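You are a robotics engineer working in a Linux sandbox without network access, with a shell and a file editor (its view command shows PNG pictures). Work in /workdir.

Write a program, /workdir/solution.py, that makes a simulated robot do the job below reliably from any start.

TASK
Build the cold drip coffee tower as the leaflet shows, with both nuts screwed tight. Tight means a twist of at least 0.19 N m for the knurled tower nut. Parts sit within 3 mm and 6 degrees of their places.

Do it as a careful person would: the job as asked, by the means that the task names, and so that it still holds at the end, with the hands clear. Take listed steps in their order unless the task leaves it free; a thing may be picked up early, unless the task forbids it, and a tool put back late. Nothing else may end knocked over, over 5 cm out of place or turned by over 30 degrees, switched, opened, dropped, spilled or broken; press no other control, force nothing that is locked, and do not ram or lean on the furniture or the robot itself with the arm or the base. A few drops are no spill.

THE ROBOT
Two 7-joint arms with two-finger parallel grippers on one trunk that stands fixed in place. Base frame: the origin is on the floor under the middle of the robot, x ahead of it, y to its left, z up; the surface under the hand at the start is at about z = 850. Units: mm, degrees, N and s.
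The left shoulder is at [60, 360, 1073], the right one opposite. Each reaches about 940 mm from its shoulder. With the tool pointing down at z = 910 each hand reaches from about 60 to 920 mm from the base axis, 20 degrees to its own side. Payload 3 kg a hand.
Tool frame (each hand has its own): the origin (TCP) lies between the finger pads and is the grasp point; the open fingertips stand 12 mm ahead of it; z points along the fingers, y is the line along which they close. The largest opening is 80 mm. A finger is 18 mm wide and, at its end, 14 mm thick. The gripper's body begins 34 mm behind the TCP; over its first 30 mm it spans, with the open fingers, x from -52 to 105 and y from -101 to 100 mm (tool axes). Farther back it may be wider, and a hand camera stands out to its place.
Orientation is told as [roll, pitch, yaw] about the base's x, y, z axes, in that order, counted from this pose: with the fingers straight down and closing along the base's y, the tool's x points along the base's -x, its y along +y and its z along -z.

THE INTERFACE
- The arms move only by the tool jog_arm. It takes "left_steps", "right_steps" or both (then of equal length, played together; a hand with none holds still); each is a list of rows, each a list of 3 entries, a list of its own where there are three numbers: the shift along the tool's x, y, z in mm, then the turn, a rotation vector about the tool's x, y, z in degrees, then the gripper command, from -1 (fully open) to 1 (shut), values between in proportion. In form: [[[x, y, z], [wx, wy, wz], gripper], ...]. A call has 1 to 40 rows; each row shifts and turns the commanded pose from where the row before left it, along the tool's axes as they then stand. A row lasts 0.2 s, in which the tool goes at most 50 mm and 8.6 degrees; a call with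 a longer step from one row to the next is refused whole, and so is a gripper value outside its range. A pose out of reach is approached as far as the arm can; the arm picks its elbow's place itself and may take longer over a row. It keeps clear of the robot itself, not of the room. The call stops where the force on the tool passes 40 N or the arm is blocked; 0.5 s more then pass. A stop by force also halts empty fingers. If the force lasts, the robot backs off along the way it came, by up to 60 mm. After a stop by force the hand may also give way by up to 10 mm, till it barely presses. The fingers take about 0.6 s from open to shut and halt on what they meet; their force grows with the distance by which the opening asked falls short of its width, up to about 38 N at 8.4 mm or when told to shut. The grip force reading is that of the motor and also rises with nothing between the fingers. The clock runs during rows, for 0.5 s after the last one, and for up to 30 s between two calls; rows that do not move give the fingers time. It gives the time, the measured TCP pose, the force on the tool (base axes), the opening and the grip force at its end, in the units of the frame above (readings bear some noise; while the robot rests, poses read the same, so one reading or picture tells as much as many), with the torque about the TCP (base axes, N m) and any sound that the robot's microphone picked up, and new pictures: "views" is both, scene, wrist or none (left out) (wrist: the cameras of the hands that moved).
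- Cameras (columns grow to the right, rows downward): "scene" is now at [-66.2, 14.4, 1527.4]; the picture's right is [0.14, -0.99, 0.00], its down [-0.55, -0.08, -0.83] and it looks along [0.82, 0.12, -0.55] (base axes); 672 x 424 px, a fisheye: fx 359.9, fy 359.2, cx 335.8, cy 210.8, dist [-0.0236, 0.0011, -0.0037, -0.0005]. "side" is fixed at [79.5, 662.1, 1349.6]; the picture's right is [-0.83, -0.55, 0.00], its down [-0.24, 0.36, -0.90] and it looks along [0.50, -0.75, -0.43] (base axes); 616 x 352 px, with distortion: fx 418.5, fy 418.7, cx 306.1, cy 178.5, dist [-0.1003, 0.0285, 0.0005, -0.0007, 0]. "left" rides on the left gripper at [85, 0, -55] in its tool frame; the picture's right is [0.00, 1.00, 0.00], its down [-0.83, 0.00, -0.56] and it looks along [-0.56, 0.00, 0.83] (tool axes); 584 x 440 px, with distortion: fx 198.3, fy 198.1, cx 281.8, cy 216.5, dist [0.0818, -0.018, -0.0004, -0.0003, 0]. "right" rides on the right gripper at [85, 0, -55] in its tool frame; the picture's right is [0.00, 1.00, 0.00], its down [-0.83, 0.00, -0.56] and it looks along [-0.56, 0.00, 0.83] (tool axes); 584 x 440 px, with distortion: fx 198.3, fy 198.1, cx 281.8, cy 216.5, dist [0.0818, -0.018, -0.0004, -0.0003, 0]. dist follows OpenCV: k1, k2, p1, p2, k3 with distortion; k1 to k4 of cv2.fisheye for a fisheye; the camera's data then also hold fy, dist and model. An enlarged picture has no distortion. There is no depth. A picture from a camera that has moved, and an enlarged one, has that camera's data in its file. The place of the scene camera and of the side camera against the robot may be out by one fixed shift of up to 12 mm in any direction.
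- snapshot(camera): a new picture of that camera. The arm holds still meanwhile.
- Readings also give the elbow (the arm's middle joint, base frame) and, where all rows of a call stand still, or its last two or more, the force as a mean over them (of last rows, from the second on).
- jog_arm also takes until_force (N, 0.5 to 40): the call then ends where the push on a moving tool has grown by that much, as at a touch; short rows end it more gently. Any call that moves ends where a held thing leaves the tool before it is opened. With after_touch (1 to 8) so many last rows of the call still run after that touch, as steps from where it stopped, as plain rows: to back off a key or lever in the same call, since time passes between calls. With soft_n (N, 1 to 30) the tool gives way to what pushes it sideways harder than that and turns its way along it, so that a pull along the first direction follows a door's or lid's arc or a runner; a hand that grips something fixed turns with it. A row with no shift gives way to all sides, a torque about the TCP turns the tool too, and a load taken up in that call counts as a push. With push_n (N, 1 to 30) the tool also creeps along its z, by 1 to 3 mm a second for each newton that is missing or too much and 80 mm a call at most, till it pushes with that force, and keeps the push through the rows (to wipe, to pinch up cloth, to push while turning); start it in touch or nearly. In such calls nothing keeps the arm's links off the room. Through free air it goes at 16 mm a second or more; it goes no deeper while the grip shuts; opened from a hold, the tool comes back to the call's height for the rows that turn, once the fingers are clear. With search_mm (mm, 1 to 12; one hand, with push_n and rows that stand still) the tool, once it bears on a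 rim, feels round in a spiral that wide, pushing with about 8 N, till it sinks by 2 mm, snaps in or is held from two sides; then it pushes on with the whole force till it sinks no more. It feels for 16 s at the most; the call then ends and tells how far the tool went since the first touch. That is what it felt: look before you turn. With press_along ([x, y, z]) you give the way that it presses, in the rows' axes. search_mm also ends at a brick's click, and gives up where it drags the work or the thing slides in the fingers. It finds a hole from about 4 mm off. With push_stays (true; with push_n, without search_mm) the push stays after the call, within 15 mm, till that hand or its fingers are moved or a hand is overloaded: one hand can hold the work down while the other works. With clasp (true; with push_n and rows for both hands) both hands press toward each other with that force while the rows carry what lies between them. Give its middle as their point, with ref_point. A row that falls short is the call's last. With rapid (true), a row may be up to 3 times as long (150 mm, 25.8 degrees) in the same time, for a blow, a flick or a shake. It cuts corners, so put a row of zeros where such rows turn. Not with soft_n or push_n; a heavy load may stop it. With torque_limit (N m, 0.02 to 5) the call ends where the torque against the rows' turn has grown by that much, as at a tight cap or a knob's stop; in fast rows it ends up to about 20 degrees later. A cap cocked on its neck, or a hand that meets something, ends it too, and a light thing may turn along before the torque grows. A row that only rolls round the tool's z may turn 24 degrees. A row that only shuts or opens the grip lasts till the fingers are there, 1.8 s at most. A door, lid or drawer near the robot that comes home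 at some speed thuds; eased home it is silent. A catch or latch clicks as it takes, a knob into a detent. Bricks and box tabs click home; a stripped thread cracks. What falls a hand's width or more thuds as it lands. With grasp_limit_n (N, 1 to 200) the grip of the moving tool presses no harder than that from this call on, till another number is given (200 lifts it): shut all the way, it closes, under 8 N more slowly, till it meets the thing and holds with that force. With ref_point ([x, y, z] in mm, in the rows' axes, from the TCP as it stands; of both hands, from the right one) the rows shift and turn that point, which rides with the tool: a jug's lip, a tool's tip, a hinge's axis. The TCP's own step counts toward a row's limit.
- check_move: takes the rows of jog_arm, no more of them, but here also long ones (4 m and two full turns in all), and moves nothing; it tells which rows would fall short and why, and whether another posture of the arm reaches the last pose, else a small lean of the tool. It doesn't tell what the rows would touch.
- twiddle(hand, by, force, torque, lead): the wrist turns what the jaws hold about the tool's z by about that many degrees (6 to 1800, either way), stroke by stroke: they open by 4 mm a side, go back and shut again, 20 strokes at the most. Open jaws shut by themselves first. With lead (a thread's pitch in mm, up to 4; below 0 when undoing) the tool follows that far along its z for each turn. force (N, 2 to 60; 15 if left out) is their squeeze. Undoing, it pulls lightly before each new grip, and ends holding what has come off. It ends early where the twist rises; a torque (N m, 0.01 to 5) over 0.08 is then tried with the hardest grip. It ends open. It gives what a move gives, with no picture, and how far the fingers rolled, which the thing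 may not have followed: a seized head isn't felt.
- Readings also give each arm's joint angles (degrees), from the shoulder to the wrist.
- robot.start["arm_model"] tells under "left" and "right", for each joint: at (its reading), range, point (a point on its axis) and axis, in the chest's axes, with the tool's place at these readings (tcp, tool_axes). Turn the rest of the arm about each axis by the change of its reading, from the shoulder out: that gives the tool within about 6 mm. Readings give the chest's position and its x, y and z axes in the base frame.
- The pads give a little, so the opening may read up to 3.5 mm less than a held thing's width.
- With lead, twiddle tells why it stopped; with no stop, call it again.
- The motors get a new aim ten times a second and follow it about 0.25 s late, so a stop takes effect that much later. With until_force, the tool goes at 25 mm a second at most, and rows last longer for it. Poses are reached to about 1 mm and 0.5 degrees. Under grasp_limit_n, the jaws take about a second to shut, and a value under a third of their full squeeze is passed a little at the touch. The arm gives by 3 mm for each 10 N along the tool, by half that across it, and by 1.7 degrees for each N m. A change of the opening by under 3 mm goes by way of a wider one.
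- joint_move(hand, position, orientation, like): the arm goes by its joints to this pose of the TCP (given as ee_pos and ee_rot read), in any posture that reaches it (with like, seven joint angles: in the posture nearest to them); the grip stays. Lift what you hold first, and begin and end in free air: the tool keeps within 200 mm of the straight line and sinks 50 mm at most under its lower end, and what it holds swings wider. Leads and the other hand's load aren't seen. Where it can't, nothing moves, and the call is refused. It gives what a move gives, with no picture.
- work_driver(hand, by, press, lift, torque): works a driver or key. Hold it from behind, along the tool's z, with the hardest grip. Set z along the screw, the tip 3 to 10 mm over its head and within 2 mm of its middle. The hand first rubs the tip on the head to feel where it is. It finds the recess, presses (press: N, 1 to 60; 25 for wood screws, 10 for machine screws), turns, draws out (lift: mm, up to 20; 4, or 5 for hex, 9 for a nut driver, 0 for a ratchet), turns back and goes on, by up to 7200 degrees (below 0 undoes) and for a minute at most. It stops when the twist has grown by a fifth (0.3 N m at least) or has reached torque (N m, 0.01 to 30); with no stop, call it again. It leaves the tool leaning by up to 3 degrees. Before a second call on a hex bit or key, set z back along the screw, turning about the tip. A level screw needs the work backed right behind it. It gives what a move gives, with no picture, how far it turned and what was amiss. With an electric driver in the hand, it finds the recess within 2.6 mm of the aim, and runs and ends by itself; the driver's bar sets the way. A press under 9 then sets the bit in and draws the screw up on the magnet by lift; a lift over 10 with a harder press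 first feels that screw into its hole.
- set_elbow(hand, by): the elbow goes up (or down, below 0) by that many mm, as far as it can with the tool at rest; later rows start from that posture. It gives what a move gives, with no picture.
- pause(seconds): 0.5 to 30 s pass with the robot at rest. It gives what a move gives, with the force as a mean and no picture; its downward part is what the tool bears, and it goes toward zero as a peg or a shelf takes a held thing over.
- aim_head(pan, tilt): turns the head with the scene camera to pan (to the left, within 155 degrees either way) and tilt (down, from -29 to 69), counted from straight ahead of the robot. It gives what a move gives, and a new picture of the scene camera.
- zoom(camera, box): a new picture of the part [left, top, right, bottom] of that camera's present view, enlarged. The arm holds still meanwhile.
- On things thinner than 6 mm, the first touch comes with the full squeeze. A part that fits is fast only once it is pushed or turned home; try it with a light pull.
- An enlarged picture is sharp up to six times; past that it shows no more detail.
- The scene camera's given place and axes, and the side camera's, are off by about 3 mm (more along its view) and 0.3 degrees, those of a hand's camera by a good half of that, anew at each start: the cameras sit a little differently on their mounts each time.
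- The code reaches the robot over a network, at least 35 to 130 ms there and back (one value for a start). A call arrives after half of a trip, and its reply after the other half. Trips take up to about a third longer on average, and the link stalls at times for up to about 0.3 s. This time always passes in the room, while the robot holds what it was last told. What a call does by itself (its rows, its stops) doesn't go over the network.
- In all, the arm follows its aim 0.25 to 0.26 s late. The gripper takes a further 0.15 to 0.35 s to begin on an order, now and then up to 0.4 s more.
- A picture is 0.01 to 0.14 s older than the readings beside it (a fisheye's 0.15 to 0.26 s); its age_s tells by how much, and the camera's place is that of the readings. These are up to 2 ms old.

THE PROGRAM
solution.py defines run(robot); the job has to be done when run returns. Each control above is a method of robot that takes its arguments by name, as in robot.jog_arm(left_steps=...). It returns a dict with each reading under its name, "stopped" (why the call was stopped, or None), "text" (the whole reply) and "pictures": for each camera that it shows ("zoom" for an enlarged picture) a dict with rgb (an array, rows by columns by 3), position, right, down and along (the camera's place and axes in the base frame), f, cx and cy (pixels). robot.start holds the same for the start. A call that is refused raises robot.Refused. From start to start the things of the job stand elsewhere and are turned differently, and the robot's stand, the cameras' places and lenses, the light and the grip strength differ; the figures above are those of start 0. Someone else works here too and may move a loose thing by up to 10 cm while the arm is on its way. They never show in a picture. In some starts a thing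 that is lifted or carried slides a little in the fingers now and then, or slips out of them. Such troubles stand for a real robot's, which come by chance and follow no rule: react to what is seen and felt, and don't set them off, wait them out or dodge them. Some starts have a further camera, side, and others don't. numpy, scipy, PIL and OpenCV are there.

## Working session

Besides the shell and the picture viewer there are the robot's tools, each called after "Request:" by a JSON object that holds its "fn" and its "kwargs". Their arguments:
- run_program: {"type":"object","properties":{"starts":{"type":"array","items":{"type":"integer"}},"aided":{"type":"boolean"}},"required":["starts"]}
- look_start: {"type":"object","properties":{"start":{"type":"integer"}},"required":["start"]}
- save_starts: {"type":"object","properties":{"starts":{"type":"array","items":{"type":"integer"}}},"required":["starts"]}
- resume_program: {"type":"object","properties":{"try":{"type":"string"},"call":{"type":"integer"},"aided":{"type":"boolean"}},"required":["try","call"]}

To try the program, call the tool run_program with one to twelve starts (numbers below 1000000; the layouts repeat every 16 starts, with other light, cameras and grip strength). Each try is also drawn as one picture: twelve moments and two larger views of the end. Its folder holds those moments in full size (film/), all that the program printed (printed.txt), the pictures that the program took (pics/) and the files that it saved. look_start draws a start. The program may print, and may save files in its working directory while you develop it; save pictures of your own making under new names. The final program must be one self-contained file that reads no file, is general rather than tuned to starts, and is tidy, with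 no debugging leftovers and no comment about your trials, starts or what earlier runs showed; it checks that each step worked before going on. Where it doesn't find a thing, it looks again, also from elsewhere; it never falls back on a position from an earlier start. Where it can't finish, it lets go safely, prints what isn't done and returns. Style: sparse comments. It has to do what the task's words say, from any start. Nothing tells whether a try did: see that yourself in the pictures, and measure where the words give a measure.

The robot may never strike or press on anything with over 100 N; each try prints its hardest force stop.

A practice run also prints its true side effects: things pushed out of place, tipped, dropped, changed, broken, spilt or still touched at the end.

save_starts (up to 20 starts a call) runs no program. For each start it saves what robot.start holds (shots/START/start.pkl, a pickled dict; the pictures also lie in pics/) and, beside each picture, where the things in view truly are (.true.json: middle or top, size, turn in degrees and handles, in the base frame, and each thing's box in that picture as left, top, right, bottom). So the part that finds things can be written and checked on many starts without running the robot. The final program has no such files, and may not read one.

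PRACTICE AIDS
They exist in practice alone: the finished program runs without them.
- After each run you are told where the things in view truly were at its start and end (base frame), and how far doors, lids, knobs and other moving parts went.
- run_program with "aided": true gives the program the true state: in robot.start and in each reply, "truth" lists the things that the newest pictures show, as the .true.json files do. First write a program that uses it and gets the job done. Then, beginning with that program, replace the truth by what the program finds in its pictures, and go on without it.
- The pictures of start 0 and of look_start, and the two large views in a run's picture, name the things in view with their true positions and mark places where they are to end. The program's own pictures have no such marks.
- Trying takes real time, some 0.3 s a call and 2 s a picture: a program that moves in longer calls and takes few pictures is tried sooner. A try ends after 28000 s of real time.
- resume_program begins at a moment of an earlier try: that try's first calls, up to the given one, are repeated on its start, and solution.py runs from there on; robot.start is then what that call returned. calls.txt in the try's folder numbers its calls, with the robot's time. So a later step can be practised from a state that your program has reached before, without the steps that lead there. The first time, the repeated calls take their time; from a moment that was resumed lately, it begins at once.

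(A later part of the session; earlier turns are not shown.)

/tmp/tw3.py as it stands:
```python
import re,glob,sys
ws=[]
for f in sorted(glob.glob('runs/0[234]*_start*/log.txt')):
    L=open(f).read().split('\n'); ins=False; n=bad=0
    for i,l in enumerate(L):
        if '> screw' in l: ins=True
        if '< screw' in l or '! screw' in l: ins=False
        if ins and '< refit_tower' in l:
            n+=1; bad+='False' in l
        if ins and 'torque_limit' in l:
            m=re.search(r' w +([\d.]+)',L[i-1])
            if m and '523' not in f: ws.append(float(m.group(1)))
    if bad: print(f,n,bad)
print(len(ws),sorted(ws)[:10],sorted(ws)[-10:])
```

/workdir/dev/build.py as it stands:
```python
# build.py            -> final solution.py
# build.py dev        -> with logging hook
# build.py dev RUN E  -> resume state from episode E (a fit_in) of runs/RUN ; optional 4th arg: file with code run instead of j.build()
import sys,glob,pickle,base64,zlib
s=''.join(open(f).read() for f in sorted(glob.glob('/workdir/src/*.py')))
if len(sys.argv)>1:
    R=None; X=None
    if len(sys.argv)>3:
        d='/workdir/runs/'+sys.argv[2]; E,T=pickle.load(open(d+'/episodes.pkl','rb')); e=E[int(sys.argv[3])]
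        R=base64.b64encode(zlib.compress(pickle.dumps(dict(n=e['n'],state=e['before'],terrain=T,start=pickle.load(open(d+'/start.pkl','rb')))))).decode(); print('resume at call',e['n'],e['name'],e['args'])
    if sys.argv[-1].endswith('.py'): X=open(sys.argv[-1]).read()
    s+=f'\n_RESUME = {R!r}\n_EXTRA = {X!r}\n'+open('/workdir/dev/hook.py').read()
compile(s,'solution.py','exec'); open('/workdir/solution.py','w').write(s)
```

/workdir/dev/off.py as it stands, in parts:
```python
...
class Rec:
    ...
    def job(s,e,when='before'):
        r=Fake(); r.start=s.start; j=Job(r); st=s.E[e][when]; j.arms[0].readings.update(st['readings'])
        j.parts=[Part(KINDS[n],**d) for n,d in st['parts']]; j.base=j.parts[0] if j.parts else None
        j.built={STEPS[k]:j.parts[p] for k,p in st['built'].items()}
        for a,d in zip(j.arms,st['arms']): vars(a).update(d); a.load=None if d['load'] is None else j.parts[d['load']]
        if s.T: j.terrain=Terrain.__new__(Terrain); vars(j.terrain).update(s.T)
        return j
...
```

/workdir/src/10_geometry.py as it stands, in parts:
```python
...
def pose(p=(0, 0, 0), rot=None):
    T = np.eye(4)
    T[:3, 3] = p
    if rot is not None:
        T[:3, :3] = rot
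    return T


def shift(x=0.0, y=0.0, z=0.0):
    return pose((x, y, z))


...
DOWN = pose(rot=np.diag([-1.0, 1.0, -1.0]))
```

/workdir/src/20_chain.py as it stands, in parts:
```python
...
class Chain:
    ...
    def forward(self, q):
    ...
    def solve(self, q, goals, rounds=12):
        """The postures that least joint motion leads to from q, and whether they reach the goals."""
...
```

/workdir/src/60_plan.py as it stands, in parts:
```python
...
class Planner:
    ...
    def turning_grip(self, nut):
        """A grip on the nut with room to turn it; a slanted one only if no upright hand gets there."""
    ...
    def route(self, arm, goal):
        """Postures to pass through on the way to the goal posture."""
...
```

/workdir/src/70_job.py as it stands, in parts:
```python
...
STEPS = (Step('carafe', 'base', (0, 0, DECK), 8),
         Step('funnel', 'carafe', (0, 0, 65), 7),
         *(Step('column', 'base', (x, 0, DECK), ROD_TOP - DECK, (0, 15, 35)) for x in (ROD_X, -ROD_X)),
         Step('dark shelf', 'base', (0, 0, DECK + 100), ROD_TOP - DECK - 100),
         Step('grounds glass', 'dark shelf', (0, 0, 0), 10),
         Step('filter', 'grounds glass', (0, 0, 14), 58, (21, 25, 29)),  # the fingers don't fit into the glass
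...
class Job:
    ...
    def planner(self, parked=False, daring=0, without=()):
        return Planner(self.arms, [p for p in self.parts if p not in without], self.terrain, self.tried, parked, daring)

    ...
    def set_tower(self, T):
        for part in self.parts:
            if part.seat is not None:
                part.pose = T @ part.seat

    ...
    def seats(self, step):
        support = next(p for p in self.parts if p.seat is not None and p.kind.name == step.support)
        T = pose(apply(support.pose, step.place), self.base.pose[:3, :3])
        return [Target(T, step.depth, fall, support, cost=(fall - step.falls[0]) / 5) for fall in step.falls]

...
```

```bash
cd /workdir; python3 dev/build.py dev; sed -n 1,60p dev/off.py; cat > /tmp/rt.py <<'E'
exec(open('/workdir/dev/off.py').read())
import time
for run,e,qa in (('040_start523',185,[9.7,42.2,32.5,55.1,-21.8,88,-195]),('040_start523',221,[2.6, 23.2, 34.1, 84.8, -13.9, 76.0, -184.3]),('040_start520',191,[7.0, 26.3, 36.4, 81.5, -15.5, 76.6, -188.6])):
    R=Rec(run); j=R.job(e); print(R.E[e]['name'] if 'name' in R.E[e] else R.E[e].keys(), R.E[e]['args'])
    st=STEPS[R.E[e]['args'][0][1]]; nut=j.built[st]
    nut.pose=j.seats(st)[0].pose
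    grip=j.planner(parked=True).turning_grip(nut); arm=grip.arm
    nut.seat=shift(z=-3.7)@pose(st.place); j.set_tower(j.base.pose)
    o=j.arms[arm is j.arms[0]]
    def setq(a,q):
        T=a.chain.forward(q[None])[0][0]
        a.readings[a.side+'_joint angles']=q; a.readings[a.side+'_ee_pos']=T[:3,3]; a.readings[a.side+'_ee_rot']=Rotation.from_matrix((T@DOWN)[:3,:3]).as_euler('xyz',True); a.readings[a.side+'_width']=40
    setq(o,o.home_joints)
    q=np.array([qa]); q=arm.chain.solve(q,shift(z=32)@arm.chain.forward(q)[0])[0][0]; setq(arm,q)
    t=time.time(); r=j.planner().route(arm,grip.joints); print(arm.side,time.time()-t); print(r.round())
    for a,b in zip(r,r[1:]):
        print(arm.chain.forward(np.linspace(a,b,7))[0][:,:3,3].round().tolist())
E
python3 /tmp/rt.py
```

```text
import glob,pickle,time,sys
for f in sorted(glob.glob('/workdir/src/*.py')): exec(compile(open(f).read(),f,'exec'))
def cam_of(p): return pose(p['position'],Rotation.from_matrix(np.transpose([p['right'],p['down'],p['along']])).as_matrix())
def mkview(l,cast=(0,0)):
    p=l['pic']; return View(cv2.imdecode(p['rgb'],1),l['tool']@CAMERA_MOUNT,p['f'],(p['cx'],p['cy']),l['tool'],80,cast)
def survey(s):
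    d=pickle.load(open(f'/workdir/data/c{s}.pkl','rb')); V=[]; d['cast']={}
    for h in('left','right'):
        v=[top_view([mkview(l) for l in d['log'] if l['hand']==h and l['tag']==f'survey{k}'],850) for k in range(3)]
        d['cast'][h]=c=counter_cast(v)
        for x in v: x.cast=c
        V+=v
    return d,V
SH={'tower base':BASE,'glass carafe':CARAFE,'carafe funnel':FUNNEL,'brass column':COLUMN,'dark shelf':DARK_SHELF,'pale shelf':PALE_SHELF,'grounds glass':GLASS,'filter disc':FILTER,'drip spreader':SPREADER,'drip valve':VALVE,'tank bung':BUNG,'water tank':TANK,'tank lid':LID}
def truth_pose(t): return shift(t['centre'][0],t['centre'][1],t['foot_top_z'][0])@turn([0,0,t['yaw']])@(shift(0,7.5) if 'valve' in t['name'] else np.eye(4))
def draw(view,items,crop=None,size=300,gain=1.5,step=2):
    im=np.clip(view.rgb*float(gain),0,255).astype('B')
    if crop is None: k=size/im.shape[1]; o=np.zeros(2); hh=int(im.shape[0]*k)
    else:
        r=crop[1]*view.scale(crop[0]); o=view.project(crop[0])-r; k=size/2/r; hh=size
    im=cv2.warpAffine(im,np.array([[k,0,-o[0]*k],[0,k,-o[1]*k]]),(size,hh),flags=cv2.INTER_CUBIC)
    for sh,T in items:
        L=Outline(sh,T,view,step)
        for p,s in zip((L.uv-o)*k,L.support()): cv2.circle(im,(int(p[0]*8),int(p[1]*8)),7,(0,255,0) if s>.3 else (255,0,0),-1,cv2.LINE_AA,3)
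    return im
def grid(ims,cols,out='/workdir/pics/s.png'):
    h=max(i.shape[0] for i in ims); w=max(i.shape[1] for i in ims); W=np.zeros((-(-len(ims)//cols)*h,cols*w,3),'B')
    for k,i in enumerate(ims): W[k//cols*h:k//cols*h+i.shape[0],k%cols*w:k%cols*w+i.shape[1]]=i
    cv2.imwrite(out,W[...,::-1])
np.set_printoptions(suppress=True,linewidth=200,precision=2)
LAY=(0,1,2,3,4,5,6,7,8,9,10,12,13)
def cached(s):
    V,t=pickle.load(open(f'/tmp/v{s}.pkl','rb')); return [View(v[0].astype('f'),*v[1:]) for v in V],t
PAL=dict(black=(0,0,0),steel=(0,0,255),cream=(255,255,255),glass=(0,255,0),walnut=(120,60,20),beech=(255,160,120),brass=(255,220,0),red=(255,0,0),tray=(0,160,200))
def tones_pic(v):
    im=np.full(v.rgb.shape,128,'B')
    for t,c in PAL.items(): im[v.tones[t]>0]=c
    return im
def seen_in(name,minscale=1.4,maxtilt=0):
    cal=pickle.load(open('/workdir/data/cal.pkl','rb')); G=[]
    for s in LAY:
        d=pickle.load(open(f'/workdir/data/c{s}.pkl','rb'))
        for t in [t for t in d['truth'] if t['name']==name and t['tilt']<=maxtilt][:1]:
            T=truth_pose(t); V=[]
            for l in d['log']:
                p=l['pic']; C=l['tool']@CAMERA_MOUNT; C=nudged(C,C,cal[s,l['hand']]); v=View(None,C,p['f'],(p['cx'],p['cy']),l['tool'],80,(0,0))
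                uv=v.project(apply(T,SH[name].skin))
                if (uv>0).all() and (uv<(584,443)).all() and v.scale(T[:3,3])>minscale: v.rgb=cv2.imdecode(p['rgb'],1); V.append(v)
            if V: G.append(dict(V=V,T=T))
    return G
Terrain.sink=np.array([766.,-615,850])
class Fake:
    class Refused(Exception): pass
class Rec:
    def __init__(s,run):
        s.d=d=glob.glob(f'/workdir/runs/{run}')[0]; s.E,s.T=pickle.load(open(d+'/episodes.pkl','rb')); s.start=pickle.load(open(d+'/start.pkl','rb'))
        s.V=[v for f in sorted(glob.glob(d+'/views*.pkl')) for v in pickle.load(open(f,'rb'))]
    def view(s,i): v=s.V[i]; w=View(cv2.imdecode(v[0],1),*v[1:7]); w.truth=v[7]; w.id=i; return w
    def views(s,e): e=s.E[e]; return [s.view(i) for i in [i for a in e['args'] if isinstance(a,list) for i in a]+list(range(e['v0'],e['v1']))]
    def job(s,e,when='before'):
screw [('step', 11, 'nut')]
left 0.08248066902160645
[[  12.   44.   32.   46.  -22.   94. -196.]
 [  21.   22.    9.   59.   -4.  100.  -66.]
 [  27.   41.   -0.   46.    0.   93.  -22.]]
[[715.0, 20.0, 1146.0], [702.0, 22.0, 1165.0], [688.0, 26.0, 1185.0], [675.0, 32.0, 1204.0], [662.0, 40.0, 1224.0], [648.0, 50.0, 1245.0], [634.0, 61.0, 1265.0]]
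[[634.0, 61.0, 1265.0], [650.0, 55.0, 1248.0], [665.0, 49.0, 1229.0], [679.0, 42.0, 1210.0], [692.0, 35.0, 1191.0], [704.0, 28.0, 1170.0], [715.0, 21.0, 1150.0]]
screw [('step', 12, 'nut')]
left 0.04766988754272461
[[   3.   23.   34.   80.  -14.   81. -185.]
 [  23.   21.    9.   74.   -3.   86.  -33.]
 [  30.   20.    0.   80.    0.   80.   18.]]
[[637.0, 28.0, 1147.0], [638.0, 29.0, 1149.0], [639.0, 29.0, 1152.0], [639.0, 29.0, 1156.0], [639.0, 29.0, 1162.0], [639.0, 28.0, 1168.0], [638.0, 28.0, 1176.0]]
[[638.0, 28.0, 1176.0], [638.0, 27.0, 1172.0], [638.0, 27.0, 1167.0], [638.0, 27.0, 1163.0], [638.0, 27.0, 1159.0], [638.0, 28.0, 1154.0], [639.0, 28.0, 1150.0]]
refit_tower ['left', [169]]Traceback (most recent call last):
  File "/tmp/rt.py", line 5, in <module>
    st=STEPS[R.E[e]['args'][0][1]]; nut=j.built[st]
       ~~~~~^^^^^^^^^^^^^^^^^^^^^^
TypeError: tuple indices must be integers or slices, not str
```

```bash
cd /workdir; cp -r src keep/src_041; free -g | head -2
```

```text
               total        used        free      shared  buff/cache   available
Mem:               3           0           2           0           0           3
```

Request:
{"fn": "run_program", "kwargs": {"starts": [619,616,609,608,611,612,613,620,622,623]}}

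```text
start 619: the program ran to its end; ended at 1439 s after 837 calls; force stops 0; side effects: none; picture: runs/041_start619/film.png
truly, at the start (base frame, mm): tower base middle [653.0, 26.0, 979.0], turned -4.0 degrees; glass carafe middle [510.0, -96.0, 894.0], turned -80.0 degrees; carafe funnel middle [450.0, 26.0, 858.0], turned -150.0 degrees; brass column middle [693.0, 332.0, 908.0], turned -90.0 degrees; brass column middle [693.0, 282.0, 908.0], turned -90.0 degrees; brass column middle [693.0, 232.0, 908.0], turned -90.0 degrees; brass column middle [694.0, 182.0, 908.0], turned -90.0 degrees; dark shelf middle [613.0, 256.0, 873.0], turned -90.0 degrees; pale shelf middle [523.0, 256.0, 873.0], turned -90.0 degrees; grounds glass middle [681.0, -209.0, 894.0], turned -89.0 degrees; filter disc middle [841.0, -75.0, 874.0], turned 142.0 degrees; drip spreader middle [790.0, -318.0, 858.0], turned 104.0 degrees; drip valve middle [449.0, -178.0, 882.0], turned -58.0 degrees; tank bung middle [445.0, 301.0, 864.0], turned -178.0 degrees; water tank middle [833.0, -205.0, 896.0], turned -27.0 degrees; tank lid middle [586.0, -299.0, 871.0], turned 123.0 degrees
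truly, at the end (base frame, mm): tower base middle [653.0, 28.0, 979.0], turned -6.0 degrees; glass carafe middle [654.0, 28.0, 910.0], turned 19.0 degrees; carafe funnel middle [655.0, 28.0, 947.0], turned -124.0 degrees; brass column middle [715.0, 22.0, 924.0], turned -154.0 degrees; brass column middle [591.0, 35.0, 924.0], turned -81.0 degrees; brass column middle [715.0, 22.0, 1034.0], turned -103.0 degrees; brass column middle [592.0, 35.0, 1034.0], turned -117.0 degrees; dark shelf middle [654.0, 28.0, 979.0], turned 174.0 degrees; pale shelf middle [653.0, 29.0, 1089.0], turned 174.0 degrees; grounds glass middle [654.0, 28.0, 1010.0], turned -81.0 degrees; filter disc middle [654.0, 27.0, 1012.0], turned 136.0 degrees; drip spreader middle [655.0, 28.0, 1047.0], turned 114.0 degrees; drip valve middle [653.0, 21.0, 1094.0], turned -7.0 degrees; tank bung middle [654.0, 28.0, 1110.0], turned 161.0 degrees; water tank middle [654.0, 28.0, 1150.0], turned -4.0 degrees; tank lid middle [654.0, 29.0, 1202.0], turned -78.0 degrees
built 17 calls 837 t 1439 pics 220 cpu 88 real 2085 mem ['511', '235']

start 616: the program ran to its end; ended at 1465 s after 887 calls; force stops 0; side effects: none; picture: runs/041_start616/film.png
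truly, at the start (base frame, mm): tower base middle [617.0, 31.0, 979.0], turned -92.0 degrees; glass carafe middle [855.0, -240.0, 886.0], turned -149.0 degrees; carafe funnel middle [716.0, -120.0, 866.0], turned -79.0 degrees; brass column middle [745.0, 340.0, 908.0], turned -90.0 degrees; brass column middle [745.0, 290.0, 908.0], turned -90.0 degrees; brass column middle [745.0, 240.0, 908.0], turned -90.0 degrees; brass column middle [745.0, 190.0, 908.0], turned -90.0 degrees; dark shelf middle [665.0, 265.0, 873.0], turned -90.0 degrees; pale shelf middle [575.0, 265.0, 873.0], turned -90.0 degrees; grounds glass middle [884.0, -151.0, 886.0], turned 117.0 degrees; filter disc middle [765.0, 28.0, 874.0], turned 88.0 degrees; drip spreader middle [596.0, -294.0, 866.0], turned 82.0 degrees; drip valve middle [459.0, -168.0, 868.0], turned -20.0 degrees; tank bung middle [500.0, 453.0, 856.0], turned -144.0 degrees; water tank middle [731.0, -297.0, 904.0], turned 26.0 degrees; tank lid middle [506.0, -19.0, 863.0], turned -67.0 degrees
truly, at the end (base frame, mm): tower base middle [617.0, 30.0, 979.0], turned -93.0 degrees; glass carafe middle [616.0, 30.0, 910.0], turned -151.0 degrees; carafe funnel middle [616.0, 30.0, 947.0], turned -11.0 degrees; brass column middle [620.0, 92.0, 924.0], turned -152.0 degrees; brass column middle [614.0, -31.0, 1034.0], turned -123.0 degrees; brass column middle [613.0, -31.0, 924.0], turned 40.0 degrees; brass column middle [620.0, 92.0, 1034.0], turned -92.0 degrees; dark shelf middle [617.0, 30.0, 979.0], turned -93.0 degrees; pale shelf middle [617.0, 31.0, 1089.0], turned -93.0 degrees; grounds glass middle [616.0, 30.0, 1010.0], turned 99.0 degrees; filter disc middle [617.0, 30.0, 1012.0], turned 69.0 degrees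; drip spreader middle [616.0, 29.0, 1047.0], turned 124.0 degrees; drip valve middle [610.0, 31.0, 1094.0], turned -92.0 degrees; tank bung middle [618.0, 31.0, 1110.0], turned -178.0 degrees; water tank middle [618.0, 32.0, 1150.0], turned 53.0 degrees; tank lid middle [618.0, 31.0, 1202.0], turned -70.0 degrees
the valve slipped out of the fingers; trying again
built 17 calls 887 t 1465 pics 254 cpu 191 real 2065 mem ['514', '203']

start 609: the program ran to its end; ended at 1232 s after 725 calls; force stops 0; side effects: none; picture: runs/041_start609/film.png
truly, at the start (base frame, mm): tower base middle [627.0, 26.0, 979.0], turned 4.0 degrees; glass carafe middle [747.0, -223.0, 886.0], turned -150.0 degrees; carafe funnel middle [418.0, -57.0, 858.0], turned 19.0 degrees; brass column middle [645.0, 290.0, 908.0], turned -90.0 degrees; brass column middle [645.0, 240.0, 908.0], turned -90.0 degrees; brass column middle [645.0, 190.0, 908.0], turned -90.0 degrees; brass column middle [645.0, 140.0, 908.0], turned -90.0 degrees; dark shelf middle [565.0, 215.0, 873.0], turned -90.0 degrees; pale shelf middle [475.0, 215.0, 873.0], turned -90.0 degrees; grounds glass middle [473.0, -324.0, 894.0], turned -167.0 degrees; filter disc middle [740.0, -99.0, 874.0], turned -155.0 degrees; drip spreader middle [418.0, 38.0, 858.0], turned 6.0 degrees; drip valve middle [398.0, -189.0, 882.0], turned 39.0 degrees; tank bung middle [568.0, 359.0, 856.0], turned 97.0 degrees; water tank middle [639.0, -85.0, 896.0], turned 61.0 degrees; tank lid middle [648.0, -361.0, 870.0], turned -145.0 degrees
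truly, at the end (base frame, mm): tower base middle [627.0, 26.0, 979.0], turned 3.0 degrees; glass carafe middle [626.0, 26.0, 910.0], turned -132.0 degrees; carafe funnel middle [627.0, 26.0, 947.0], turned 67.0 degrees; brass column middle [688.0, 31.0, 924.0], turned -94.0 degrees; brass column middle [565.0, 23.0, 924.0], turned -116.0 degrees; brass column middle [689.0, 30.0, 1034.0], turned -72.0 degrees; brass column middle [565.0, 23.0, 1034.0], turned -101.0 degrees; dark shelf middle [627.0, 27.0, 979.0], turned -176.0 degrees; pale shelf middle [627.0, 27.0, 1089.0], turned -177.0 degrees; grounds glass middle [627.0, 27.0, 1010.0], turned -134.0 degrees; filter disc middle [627.0, 26.0, 1012.0], turned -152.0 degrees; drip spreader middle [627.0, 26.0, 1047.0], turned 40.0 degrees; drip valve middle [627.0, 20.0, 1094.0], turned 4.0 degrees; tank bung middle [627.0, 27.0, 1110.0], turned 70.0 degrees; water tank middle [627.0, 27.0, 1150.0], turned 64.0 degrees; tank lid middle [627.0, 27.0, 1202.0], turned -6.0 degrees
built 17 calls 725 t 1232 pics 205 cpu 95 real 1807 mem ['513', '240']

start 608: the program ran to its end; ended at 1130 s after 693 calls; force stops 0; side effects: none; picture: runs/041_start608/film.png
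truly, at the start (base frame, mm): tower base middle [513.0, -92.0, 979.0], turned 20.0 degrees; glass carafe middle [765.0, -240.0, 886.0], turned 10.0 degrees; carafe funnel middle [687.0, -112.0, 858.0], turned -34.0 degrees; brass column middle [695.0, 240.0, 908.0], turned -90.0 degrees; brass column middle [695.0, 190.0, 908.0], turned -90.0 degrees; brass column middle [695.0, 140.0, 908.0], turned -90.0 degrees; brass column middle [695.0, 90.0, 908.0], turned -90.0 degrees; dark shelf middle [615.0, 165.0, 873.0], turned -90.0 degrees; pale shelf middle [525.0, 165.0, 873.0], turned -90.0 degrees; grounds glass middle [574.0, -308.0, 894.0], turned -14.0 degrees; filter disc middle [682.0, -437.0, 874.0], turned -88.0 degrees; drip spreader middle [820.0, -105.0, 858.0], turned -83.0 degrees; drip valve middle [485.0, -253.0, 882.0], turned -180.0 degrees; tank bung middle [465.0, 235.0, 864.0], turned 109.0 degrees; water tank middle [610.0, -224.0, 904.0], turned -45.0 degrees; tank lid middle [566.0, -413.0, 870.0], turned -123.0 degrees
truly, at the end (base frame, mm): tower base middle [512.0, -92.0, 979.0], turned 18.0 degrees; glass carafe middle [512.0, -92.0, 910.0], turned 28.0 degrees; carafe funnel middle [513.0, -92.0, 947.0], turned -16.0 degrees; brass column middle [572.0, -72.0, 1034.0], turned -123.0 degrees; brass column middle [453.0, -111.0, 1034.0], turned -138.0 degrees; brass column middle [453.0, -111.0, 924.0], turned -72.0 degrees; brass column middle [571.0, -72.0, 924.0], turned -42.0 degrees; dark shelf middle [513.0, -91.0, 979.0], turned -162.0 degrees; pale shelf middle [512.0, -91.0, 1089.0], turned -162.0 degrees; grounds glass middle [512.0, -91.0, 1010.0], turned 19.0 degrees; filter disc middle [512.0, -91.0, 1012.0],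 turned -54.0 degrees; drip spreader middle [512.0, -91.0, 1047.0], turned -65.0 degrees; drip valve middle [515.0, -98.0, 1094.0], turned 18.0 degrees; tank bung middle [513.0, -91.0, 1110.0], turned 83.0 degrees; water tank middle [513.0, -90.0, 1150.0], turned -26.0 degrees; tank lid middle [514.0, -91.0, 1202.0], turned -28.0 degrees
built 17 calls 693 t 1130 pics 195 cpu 93 real 1825 mem ['487', '222']

start 611: the program ran to its end; ended at 1267 s after 740 calls; force stops 0; side effects: none; picture: runs/041_start611/film.png
truly, at the start (base frame, mm): tower base middle [620.0, -63.0, 979.0], turned -1.0 degrees; glass carafe middle [774.0, -4.0, 886.0], turned -17.0 degrees; carafe funnel middle [809.0, -114.0, 858.0], turned -121.0 degrees; brass column middle [745.0, 240.0, 908.0], turned -90.0 degrees; brass column middle [745.0, 190.0, 908.0], turned -90.0 degrees; brass column middle [745.0, 140.0, 908.0], turned -90.0 degrees; brass column middle [745.0, 90.0, 908.0], turned -90.0 degrees; dark shelf middle [665.0, 165.0, 873.0], turned -90.0 degrees; pale shelf middle [575.0, 165.0, 873.0], turned -90.0 degrees; grounds glass middle [664.0, -334.0, 894.0], turned 61.0 degrees; filter disc middle [577.0, -345.0, 882.0], turned 88.0 degrees; drip spreader middle [595.0, -174.0, 863.0], turned 0.0 degrees; drip valve middle [465.0, -278.0, 875.0], turned -123.0 degrees; tank bung middle [520.0, 299.0, 856.0], turned -153.0 degrees; water tank middle [858.0, -287.0, 896.0], turned -176.0 degrees; tank lid middle [637.0, -431.0, 864.0], turned 164.0 degrees
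truly, at the end (base frame, mm): tower base middle [620.0, -63.0, 979.0], turned -1.0 degrees; glass carafe middle [620.0, -63.0, 910.0], turned -18.0 degrees; carafe funnel middle [621.0, -63.0, 947.0], turned 9.0 degrees; brass column middle [558.0, -61.0, 1034.0], turned -127.0 degrees; brass column middle [682.0, -64.0, 924.0], turned -16.0 degrees; brass column middle [558.0, -61.0, 924.0], turned -139.0 degrees; brass column middle [682.0, -65.0, 1034.0], turned -92.0 degrees; dark shelf middle [620.0, -63.0, 979.0], turned -1.0 degrees; pale shelf middle [620.0, -62.0, 1089.0], turned 179.0 degrees; grounds glass middle [620.0, -63.0, 1010.0], turned 75.0 degrees; filter disc middle [619.0, -64.0, 1012.0], turned 117.0 degrees; drip spreader middle [620.0, -63.0, 1047.0], turned -31.0 degrees; drip valve middle [619.0, -70.0, 1094.0], turned -1.0 degrees; tank bung middle [620.0, -62.0, 1110.0], turned 177.0 degrees; water tank middle [620.0, -62.0, 1150.0], turned -148.0 degrees; tank lid middle [620.0, -62.0, 1202.0], turned -168.0 degrees
built 17 calls 740 t 1268 pics 206 cpu 120 real 1915 mem ['496', '233']

start 612: the program ran to its end; ended at 1456 s after 896 calls; force stops 0; side effects: none; picture: runs/041_start612/film.png
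truly, at the start (base frame, mm): tower base middle [513.0, 20.0, 979.0], turned 99.0 degrees; glass carafe middle [678.0, 102.0, 886.0], turned 89.0 degrees; carafe funnel middle [355.0, -8.0, 858.0], turned -153.0 degrees; brass column middle [645.0, 340.0, 908.0], turned -90.0 degrees; brass column middle [645.0, 290.0, 908.0], turned -90.0 degrees; brass column middle [645.0, 240.0, 908.0], turned -90.0 degrees; brass column middle [645.0, 190.0, 908.0], turned -90.0 degrees; dark shelf middle [565.0, 265.0, 873.0], turned -90.0 degrees; pale shelf middle [475.0, 265.0, 873.0], turned -90.0 degrees; grounds glass middle [448.0, -186.0, 894.0], turned -155.0 degrees; filter disc middle [402.0, -284.0, 882.0], turned 119.0 degrees; drip spreader middle [699.0, -21.0, 858.0], turned -159.0 degrees; drip valve middle [398.0, -99.0, 882.0], turned 90.0 degrees; tank bung middle [458.0, 477.0, 856.0], turned 147.0 degrees; water tank middle [768.0, -210.0, 896.0], turned 63.0 degrees; tank lid middle [640.0, -330.0, 864.0], turned 12.0 degrees
truly, at the end (base frame, mm): tower base middle [513.0, 20.0, 979.0], turned 98.0 degrees; glass carafe middle [513.0, 21.0, 910.0], turned 52.0 degrees; carafe funnel middle [513.0, 20.0, 947.0], turned -159.0 degrees; brass column middle [504.0, 81.0, 924.0], turned 173.0 degrees; brass column middle [522.0, -41.0, 924.0], turned -172.0 degrees; brass column middle [504.0, 81.0, 1034.0], turned -112.0 degrees; brass column middle [522.0, -41.0, 1034.0], turned -112.0 degrees; dark shelf middle [513.0, 20.0, 979.0], turned -82.0 degrees; pale shelf middle [513.0, 20.0, 1089.0], turned -82.0 degrees; grounds glass middle [513.0, 19.0, 1010.0], turned -117.0 degrees; filter disc middle [512.0, 20.0, 1012.0], turned 158.0 degrees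; drip spreader middle [513.0, 19.0, 1047.0], turned 120.0 degrees; drip valve middle [520.0, 22.0, 1094.0], turned 98.0 degrees; tank bung middle [513.0, 20.0, 1110.0], turned 95.0 degrees; water tank middle [513.0, 20.0, 1150.0], turned 86.0 degrees; tank lid middle [512.0, 20.0, 1202.0], turned 49.0 degrees
the hand met something on its way to the valve; trying again
built 17 calls 896 t 1456 pics 266 cpu 209 real 2030 mem ['510', '215']

start 613: the program ran to its end; ended at 1405 s after 835 calls; force stops 0; side effects: none; picture: runs/041_start613/film.png
truly, at the start (base frame, mm): tower base middle [494.0, -106.0, 979.0], turned -89.0 degrees; glass carafe middle [705.0, -363.0, 886.0], turned 102.0 degrees; carafe funnel middle [637.0, -61.0, 858.0], turned 5.0 degrees; brass column middle [589.0, 191.0, 908.0], turned -90.0 degrees; brass column middle [589.0, 141.0, 908.0], turned -90.0 degrees; brass column middle [589.0, 91.0, 908.0], turned -90.0 degrees; brass column middle [589.0, 41.0, 908.0], turned -90.0 degrees; dark shelf middle [509.0, 116.0, 873.0], turned -90.0 degrees; pale shelf middle [419.0, 116.0, 873.0], turned -90.0 degrees; grounds glass middle [502.0, -363.0, 894.0], turned -90.0 degrees; filter disc middle [689.0, -224.0, 874.0], turned -174.0 degrees; drip spreader middle [306.0, -161.0, 858.0], turned 31.0 degrees; drip valve middle [326.0, -281.0, 872.0], turned 140.0 degrees; tank bung middle [386.0, -125.0, 856.0], turned -172.0 degrees; water tank middle [550.0, -478.0, 896.0], turned 67.0 degrees; tank lid middle [363.0, -438.0, 871.0], turned 42.0 degrees
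truly, at the end (base frame, mm): tower base middle [494.0, -106.0, 979.0], turned -89.0 degrees; glass carafe middle [494.0, -106.0, 910.0], turned 148.0 degrees; carafe funnel middle [494.0, -106.0, 947.0], turned 65.0 degrees; brass column middle [493.0, -44.0, 1034.0], turned -119.0 degrees; brass column middle [495.0, -168.0, 1034.0], turned -110.0 degrees; brass column middle [493.0, -44.0, 924.0], turned -46.0 degrees; brass column middle [495.0, -168.0, 924.0], turned -90.0 degrees; dark shelf middle [494.0, -106.0, 979.0], turned -89.0 degrees; pale shelf middle [494.0, -106.0, 1089.0], turned -89.0 degrees; grounds glass middle [494.0, -107.0, 1010.0], turned 138.0 degrees; filter disc middle [494.0, -108.0, 1012.0], turned -128.0 degrees; drip spreader middle [494.0, -107.0, 1047.0], turned 92.0 degrees; drip valve middle [487.0, -106.0, 1094.0], turned -90.0 degrees; tank bung middle [494.0, -106.0, 1110.0], turned -170.0 degrees; water tank middle [494.0, -107.0, 1150.0], turned 128.0 degrees; tank lid middle [494.0, -107.0, 1202.0], turned 73.0 degrees
built 17 calls 835 t 1405 pics 223 cpu 114 real 2003 mem ['499', '212']

start 620: the program ran to its end; ended at 1133 s after 688 calls; force stops 0; side effects: none; picture: runs/041_start620/film.png
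truly, at the start (base frame, mm): tower base middle [478.0, -8.0, 979.0], turned -93.0 degrees; glass carafe middle [685.0, -70.0, 886.0], turned 161.0 degrees; carafe funnel middle [664.0, -173.0, 866.0], turned 122.0 degrees; brass column middle [696.0, 301.0, 908.0], turned -90.0 degrees; brass column middle [695.0, 251.0, 908.0], turned -90.0 degrees; brass column middle [695.0, 201.0, 908.0], turned -90.0 degrees; brass column middle [695.0, 151.0, 908.0], turned -90.0 degrees; dark shelf middle [615.0, 226.0, 873.0], turned -90.0 degrees; pale shelf middle [525.0, 226.0, 873.0], turned -90.0 degrees; grounds glass middle [839.0, -198.0, 886.0], turned 6.0 degrees; filter disc middle [679.0, -380.0, 874.0], turned 117.0 degrees; drip spreader middle [560.0, -202.0, 866.0], turned -155.0 degrees; drip valve middle [448.0, -300.0, 880.0], turned -178.0 degrees; tank bung middle [764.0, -37.0, 856.0], turned 43.0 degrees; water tank middle [653.0, -273.0, 904.0], turned -136.0 degrees; tank lid middle [541.0, -318.0, 871.0], turned -91.0 degrees
truly, at the end (base frame, mm): tower base middle [477.0, -9.0, 979.0], turned -94.0 degrees; glass carafe middle [477.0, -9.0, 910.0], turned 172.0 degrees; carafe funnel middle [477.0, -9.0, 947.0], turned 133.0 degrees; brass column middle [473.0, -71.0, 1034.0], turned -140.0 degrees; brass column middle [481.0, 53.0, 1034.0], turned -124.0 degrees; brass column middle [481.0, 53.0, 924.0], turned -19.0 degrees; brass column middle [473.0, -70.0, 924.0], turned -49.0 degrees; dark shelf middle [477.0, -8.0, 979.0], turned 86.0 degrees; pale shelf middle [477.0, -8.0, 1089.0], turned -94.0 degrees; grounds glass middle [477.0, -8.0, 1010.0], turned 62.0 degrees; filter disc middle [478.0, -9.0, 1012.0], turned -172.0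 degrees; drip spreader middle [477.0, -8.0, 1047.0], turned -128.0 degrees; drip valve middle [470.0, -8.0, 1094.0], turned -94.0 degrees; tank bung middle [478.0, -9.0, 1110.0], turned 40.0 degrees; water tank middle [477.0, -8.0, 1150.0], turned -110.0 degrees; tank lid middle [477.0, -9.0, 1202.0], turned -50.0 degrees
built 17 calls 688 t 1133 pics 195 cpu 97 real 1758 mem ['477', '211']

start 622: the program ran to its end; ended at 1278 s after 763 calls; force stops 0; side effects: none; picture: runs/041_start622/film.png
truly, at the start (base frame, mm): tower base middle [669.0, -6.0, 979.0], turned -90.0 degrees; glass carafe middle [815.0, 1.0, 886.0], turned 89.0 degrees; carafe funnel middle [559.0, 23.0, 858.0], turned 100.0 degrees; brass column middle [728.0, 283.0, 908.0], turned -90.0 degrees; brass column middle [728.0, 233.0, 908.0], turned -90.0 degrees; brass column middle [729.0, 183.0, 908.0], turned -90.0 degrees; brass column middle [729.0, 133.0, 908.0], turned -90.0 degrees; dark shelf middle [648.0, 208.0, 873.0], turned -90.0 degrees; pale shelf middle [558.0, 207.0, 873.0], turned -90.0 degrees; grounds glass middle [847.0, -154.0, 886.0], turned -2.0 degrees; filter disc middle [501.0, -130.0, 882.0], turned -130.0 degrees; drip spreader middle [625.0, -174.0, 866.0], turned 36.0 degrees; drip valve middle [494.0, -340.0, 882.0], turned -131.0 degrees; tank bung middle [577.0, -59.0, 856.0], turned -152.0 degrees; water tank middle [514.0, -220.0, 904.0], turned -6.0 degrees; tank lid middle [723.0, -197.0, 871.0], turned 128.0 degrees
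truly, at the end (base frame, mm): tower base middle [667.0, -6.0, 979.0], turned -92.0 degrees; glass carafe middle [667.0, -5.0, 910.0], turned 10.0 degrees; carafe funnel middle [667.0, -5.0, 947.0], turned 68.0 degrees; brass column middle [665.0, -68.0, 924.0], turned -31.0 degrees; brass column middle [668.0, 56.0, 924.0], turned -107.0 degrees; brass column middle [664.0, -67.0, 1034.0], turned -99.0 degrees; brass column middle [669.0, 56.0, 1034.0], turned -92.0 degrees; dark shelf middle [666.0, -5.0, 979.0], turned -92.0 degrees; pale shelf middle [667.0, -5.0, 1089.0], turned -92.0 degrees; grounds glass middle [667.0, -6.0, 1010.0], turned 56.0 degrees; filter disc middle [667.0, -6.0, 1012.0], turned -132.0 degrees; drip spreader middle [667.0, -5.0, 1047.0], turned 4.0 degrees; drip valve middle [660.0, -5.0, 1094.0], turned -92.0 degrees; tank bung middle [667.0, -5.0, 1110.0], turned -153.0 degrees; water tank middle [667.0, -5.0, 1150.0], turned 172.0 degrees; tank lid middle [667.0, -5.0, 1202.0], turned 156.0 degrees
built 17 calls 762 t 1278 pics 204 cpu 93 real 1970 mem ['500', '239']

start 623: the program ran to its end; ended at 1189 s after 728 calls; force stops 0; side effects: none; picture: runs/041_start623/film.png
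truly, at the start (base frame, mm): tower base middle [610.0, 83.0, 979.0], turned 180.0 degrees; glass carafe middle [772.0, -188.0, 886.0], turned -116.0 degrees; carafe funnel middle [468.0, 28.0, 858.0], turned -174.0 degrees; brass column middle [695.0, 340.0, 908.0], turned -90.0 degrees; brass column middle [695.0, 290.0, 908.0], turned -90.0 degrees; brass column middle [695.0, 240.0, 908.0], turned -90.0 degrees; brass column middle [695.0, 190.0, 908.0], turned -90.0 degrees; dark shelf middle [615.0, 265.0, 873.0], turned -90.0 degrees; pale shelf middle [525.0, 265.0, 873.0], turned -90.0 degrees; grounds glass middle [776.0, -41.0, 886.0], turned 115.0 degrees; filter disc middle [505.0, -206.0, 882.0], turned -89.0 degrees; drip spreader middle [799.0, -294.0, 858.0], turned 10.0 degrees; drip valve middle [608.0, -318.0, 865.0], turned -111.0 degrees; tank bung middle [681.0, -14.0, 856.0], turned 23.0 degrees; water tank middle [622.0, -238.0, 904.0], turned 157.0 degrees; tank lid middle [616.0, -111.0, 871.0], turned -104.0 degrees
truly, at the end (base frame, mm): tower base middle [611.0, 82.0, 979.0], turned 179.0 degrees; glass carafe middle [611.0, 82.0, 910.0], turned -117.0 degrees; carafe funnel middle [611.0, 82.0, 947.0], turned -175.0 degrees; brass column middle [549.0, 82.0, 924.0], turned -135.0 degrees; brass column middle [673.0, 80.0, 924.0], turned -136.0 degrees; brass column middle [549.0, 83.0, 1034.0], turned -107.0 degrees; brass column middle [673.0, 80.0, 1034.0], turned -76.0 degrees; dark shelf middle [611.0, 82.0, 979.0], turned 179.0 degrees; pale shelf middle [611.0, 82.0, 1089.0], turned 179.0 degrees; grounds glass middle [611.0, 81.0, 1010.0], turned 84.0 degrees; filter disc middle [611.0, 81.0, 1012.0], turned -30.0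 degrees; drip spreader middle [612.0, 82.0, 1047.0], turned 39.0 degrees; drip valve middle [611.0, 89.0, 1094.0], turned 179.0 degrees; tank bung middle [611.0, 82.0, 1110.0], turned 24.0 degrees; water tank middle [610.0, 82.0, 1150.0], turned -69.0 degrees; tank lid middle [610.0, 82.0, 1202.0], turned -91.0 degrees
built 17 calls 728 t 1189 pics 197 cpu 96 real 1767 mem ['508', '234']
```

```bash
cd /workdir; bash dev/nuts 041; python3 /tmp/tw3.py | tail -3; for s in 619 616 613; do echo $s; grep -E "> fit_in|> screw" runs/041_start$s/log.txt | awk '{printf "%s:%s%s ", $2, $(NF-1), $NF}' | tr -d "')"; echo; done; grep -h -o "at about [0-9.]* N m" runs/041*/log.txt | sort | uniq -c
```

```text
041_start608: | 1030 590 546:OK | 1070 474 725:OK 
041_start609: | 970 568 651:OK | 980 633 650:OK 
041_start611: | 980 640 547:OK | 1060 560 637:OK 
041_start612: | 1050 570 624:OK | 1110 510 611:OK 
041_start613: | 1020 600 700:slip0.22 s30- s28- s28- s28- s26- s25- s22@7 | 1040 580 540:slip0.20 s28- s28- s28- s28- s25- s25- s22@3 
041_start616: | 1100 498 589:slip0.25 s28- s28- s28- s28- s25@3 | 1110 377 779:slip0.25 s28- s28- s28@6 
041_start619: | 980 640 705 s14@2 s28- s28- s28- s28- s25- s25- s23@6 | 990 403 824:slip0.25 s28- s28- s28- s29- s25- s25- s22@3 
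041_start620: | 1070 550 622:OK | 1100 493 590:OK 
041_start622: | 1020 600 572:slip0.26 s29- s30- s28- s29- s29- s25- s22@2 | 1110 492 628:OK 
041_start623: | 980 640 547:slip0.26 s28@6 | 1000 620 669:slip0.25 s31@3 
runs/040_start523/log.txt 40 38
302 [24.6, 24.6, 24.6, 24.7, 24.7, 24.7, 24.7, 24.7, 24.7, 24.8] [25.7, 25.7, 25.7, 25.7, 25.7, 25.8, 25.8, 25.8, 25.9, 25.9]
619
75.5:0,carafe 144.8:1,funnel 161.9:1,funnel 211.9:2,column 294.9:3,column 345.4:darkshelf 395.6:groundsglass 438.0:6,filter 480.9:7,spreader 516.0:8,column 558.4:9,column 594.7:paleshelf 628.1:11,nut 663.1:11,nut 966.9:12,nut 1002.0:12,nut 1286.0:13,valve 1324.5:14,bung 1361.7:15,tank 1399.0:16,lid 
616
111.9:0,carafe 163.2:1,funnel 203.1:2,column 265.7:3,column 322.6:darkshelf 370.0:groundsglass 414.0:6,filter 457.6:7,spreader 492.2:8,column 532.9:9,column 570.3:paleshelf 600.6:11,nut 634.4:11,nut 873.4:12,nut 902.5:12,nut 1120.2:13,valve 1156.1:13,valve 1171.8:13,valve 1194.2:13,valve 1249.9:13,valve 1282.3:13,valve 1358.3:14,bung 1392.7:15,tank 1427.1:16,lid 
613
66.9:0,carafe 141.5:1,funnel 184.8:2,column 240.1:3,column 310.0:darkshelf 362.2:groundsglass 385.0:groundsglass 437.2:6,filter 472.7:7,spreader 510.1:8,column 549.6:9,column 585.9:paleshelf 623.0:11,nut 652.6:11,nut 939.0:12,nut 971.0:12,nut 1243.4:13,valve 1287.3:14,bung 1325.0:15,tank 1362.3:16,lid 
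      2 at about 0.20 N m
      2 at about 0.22 N m
      8 at about 0.25 N m
      4 at about 0.26 N m
```

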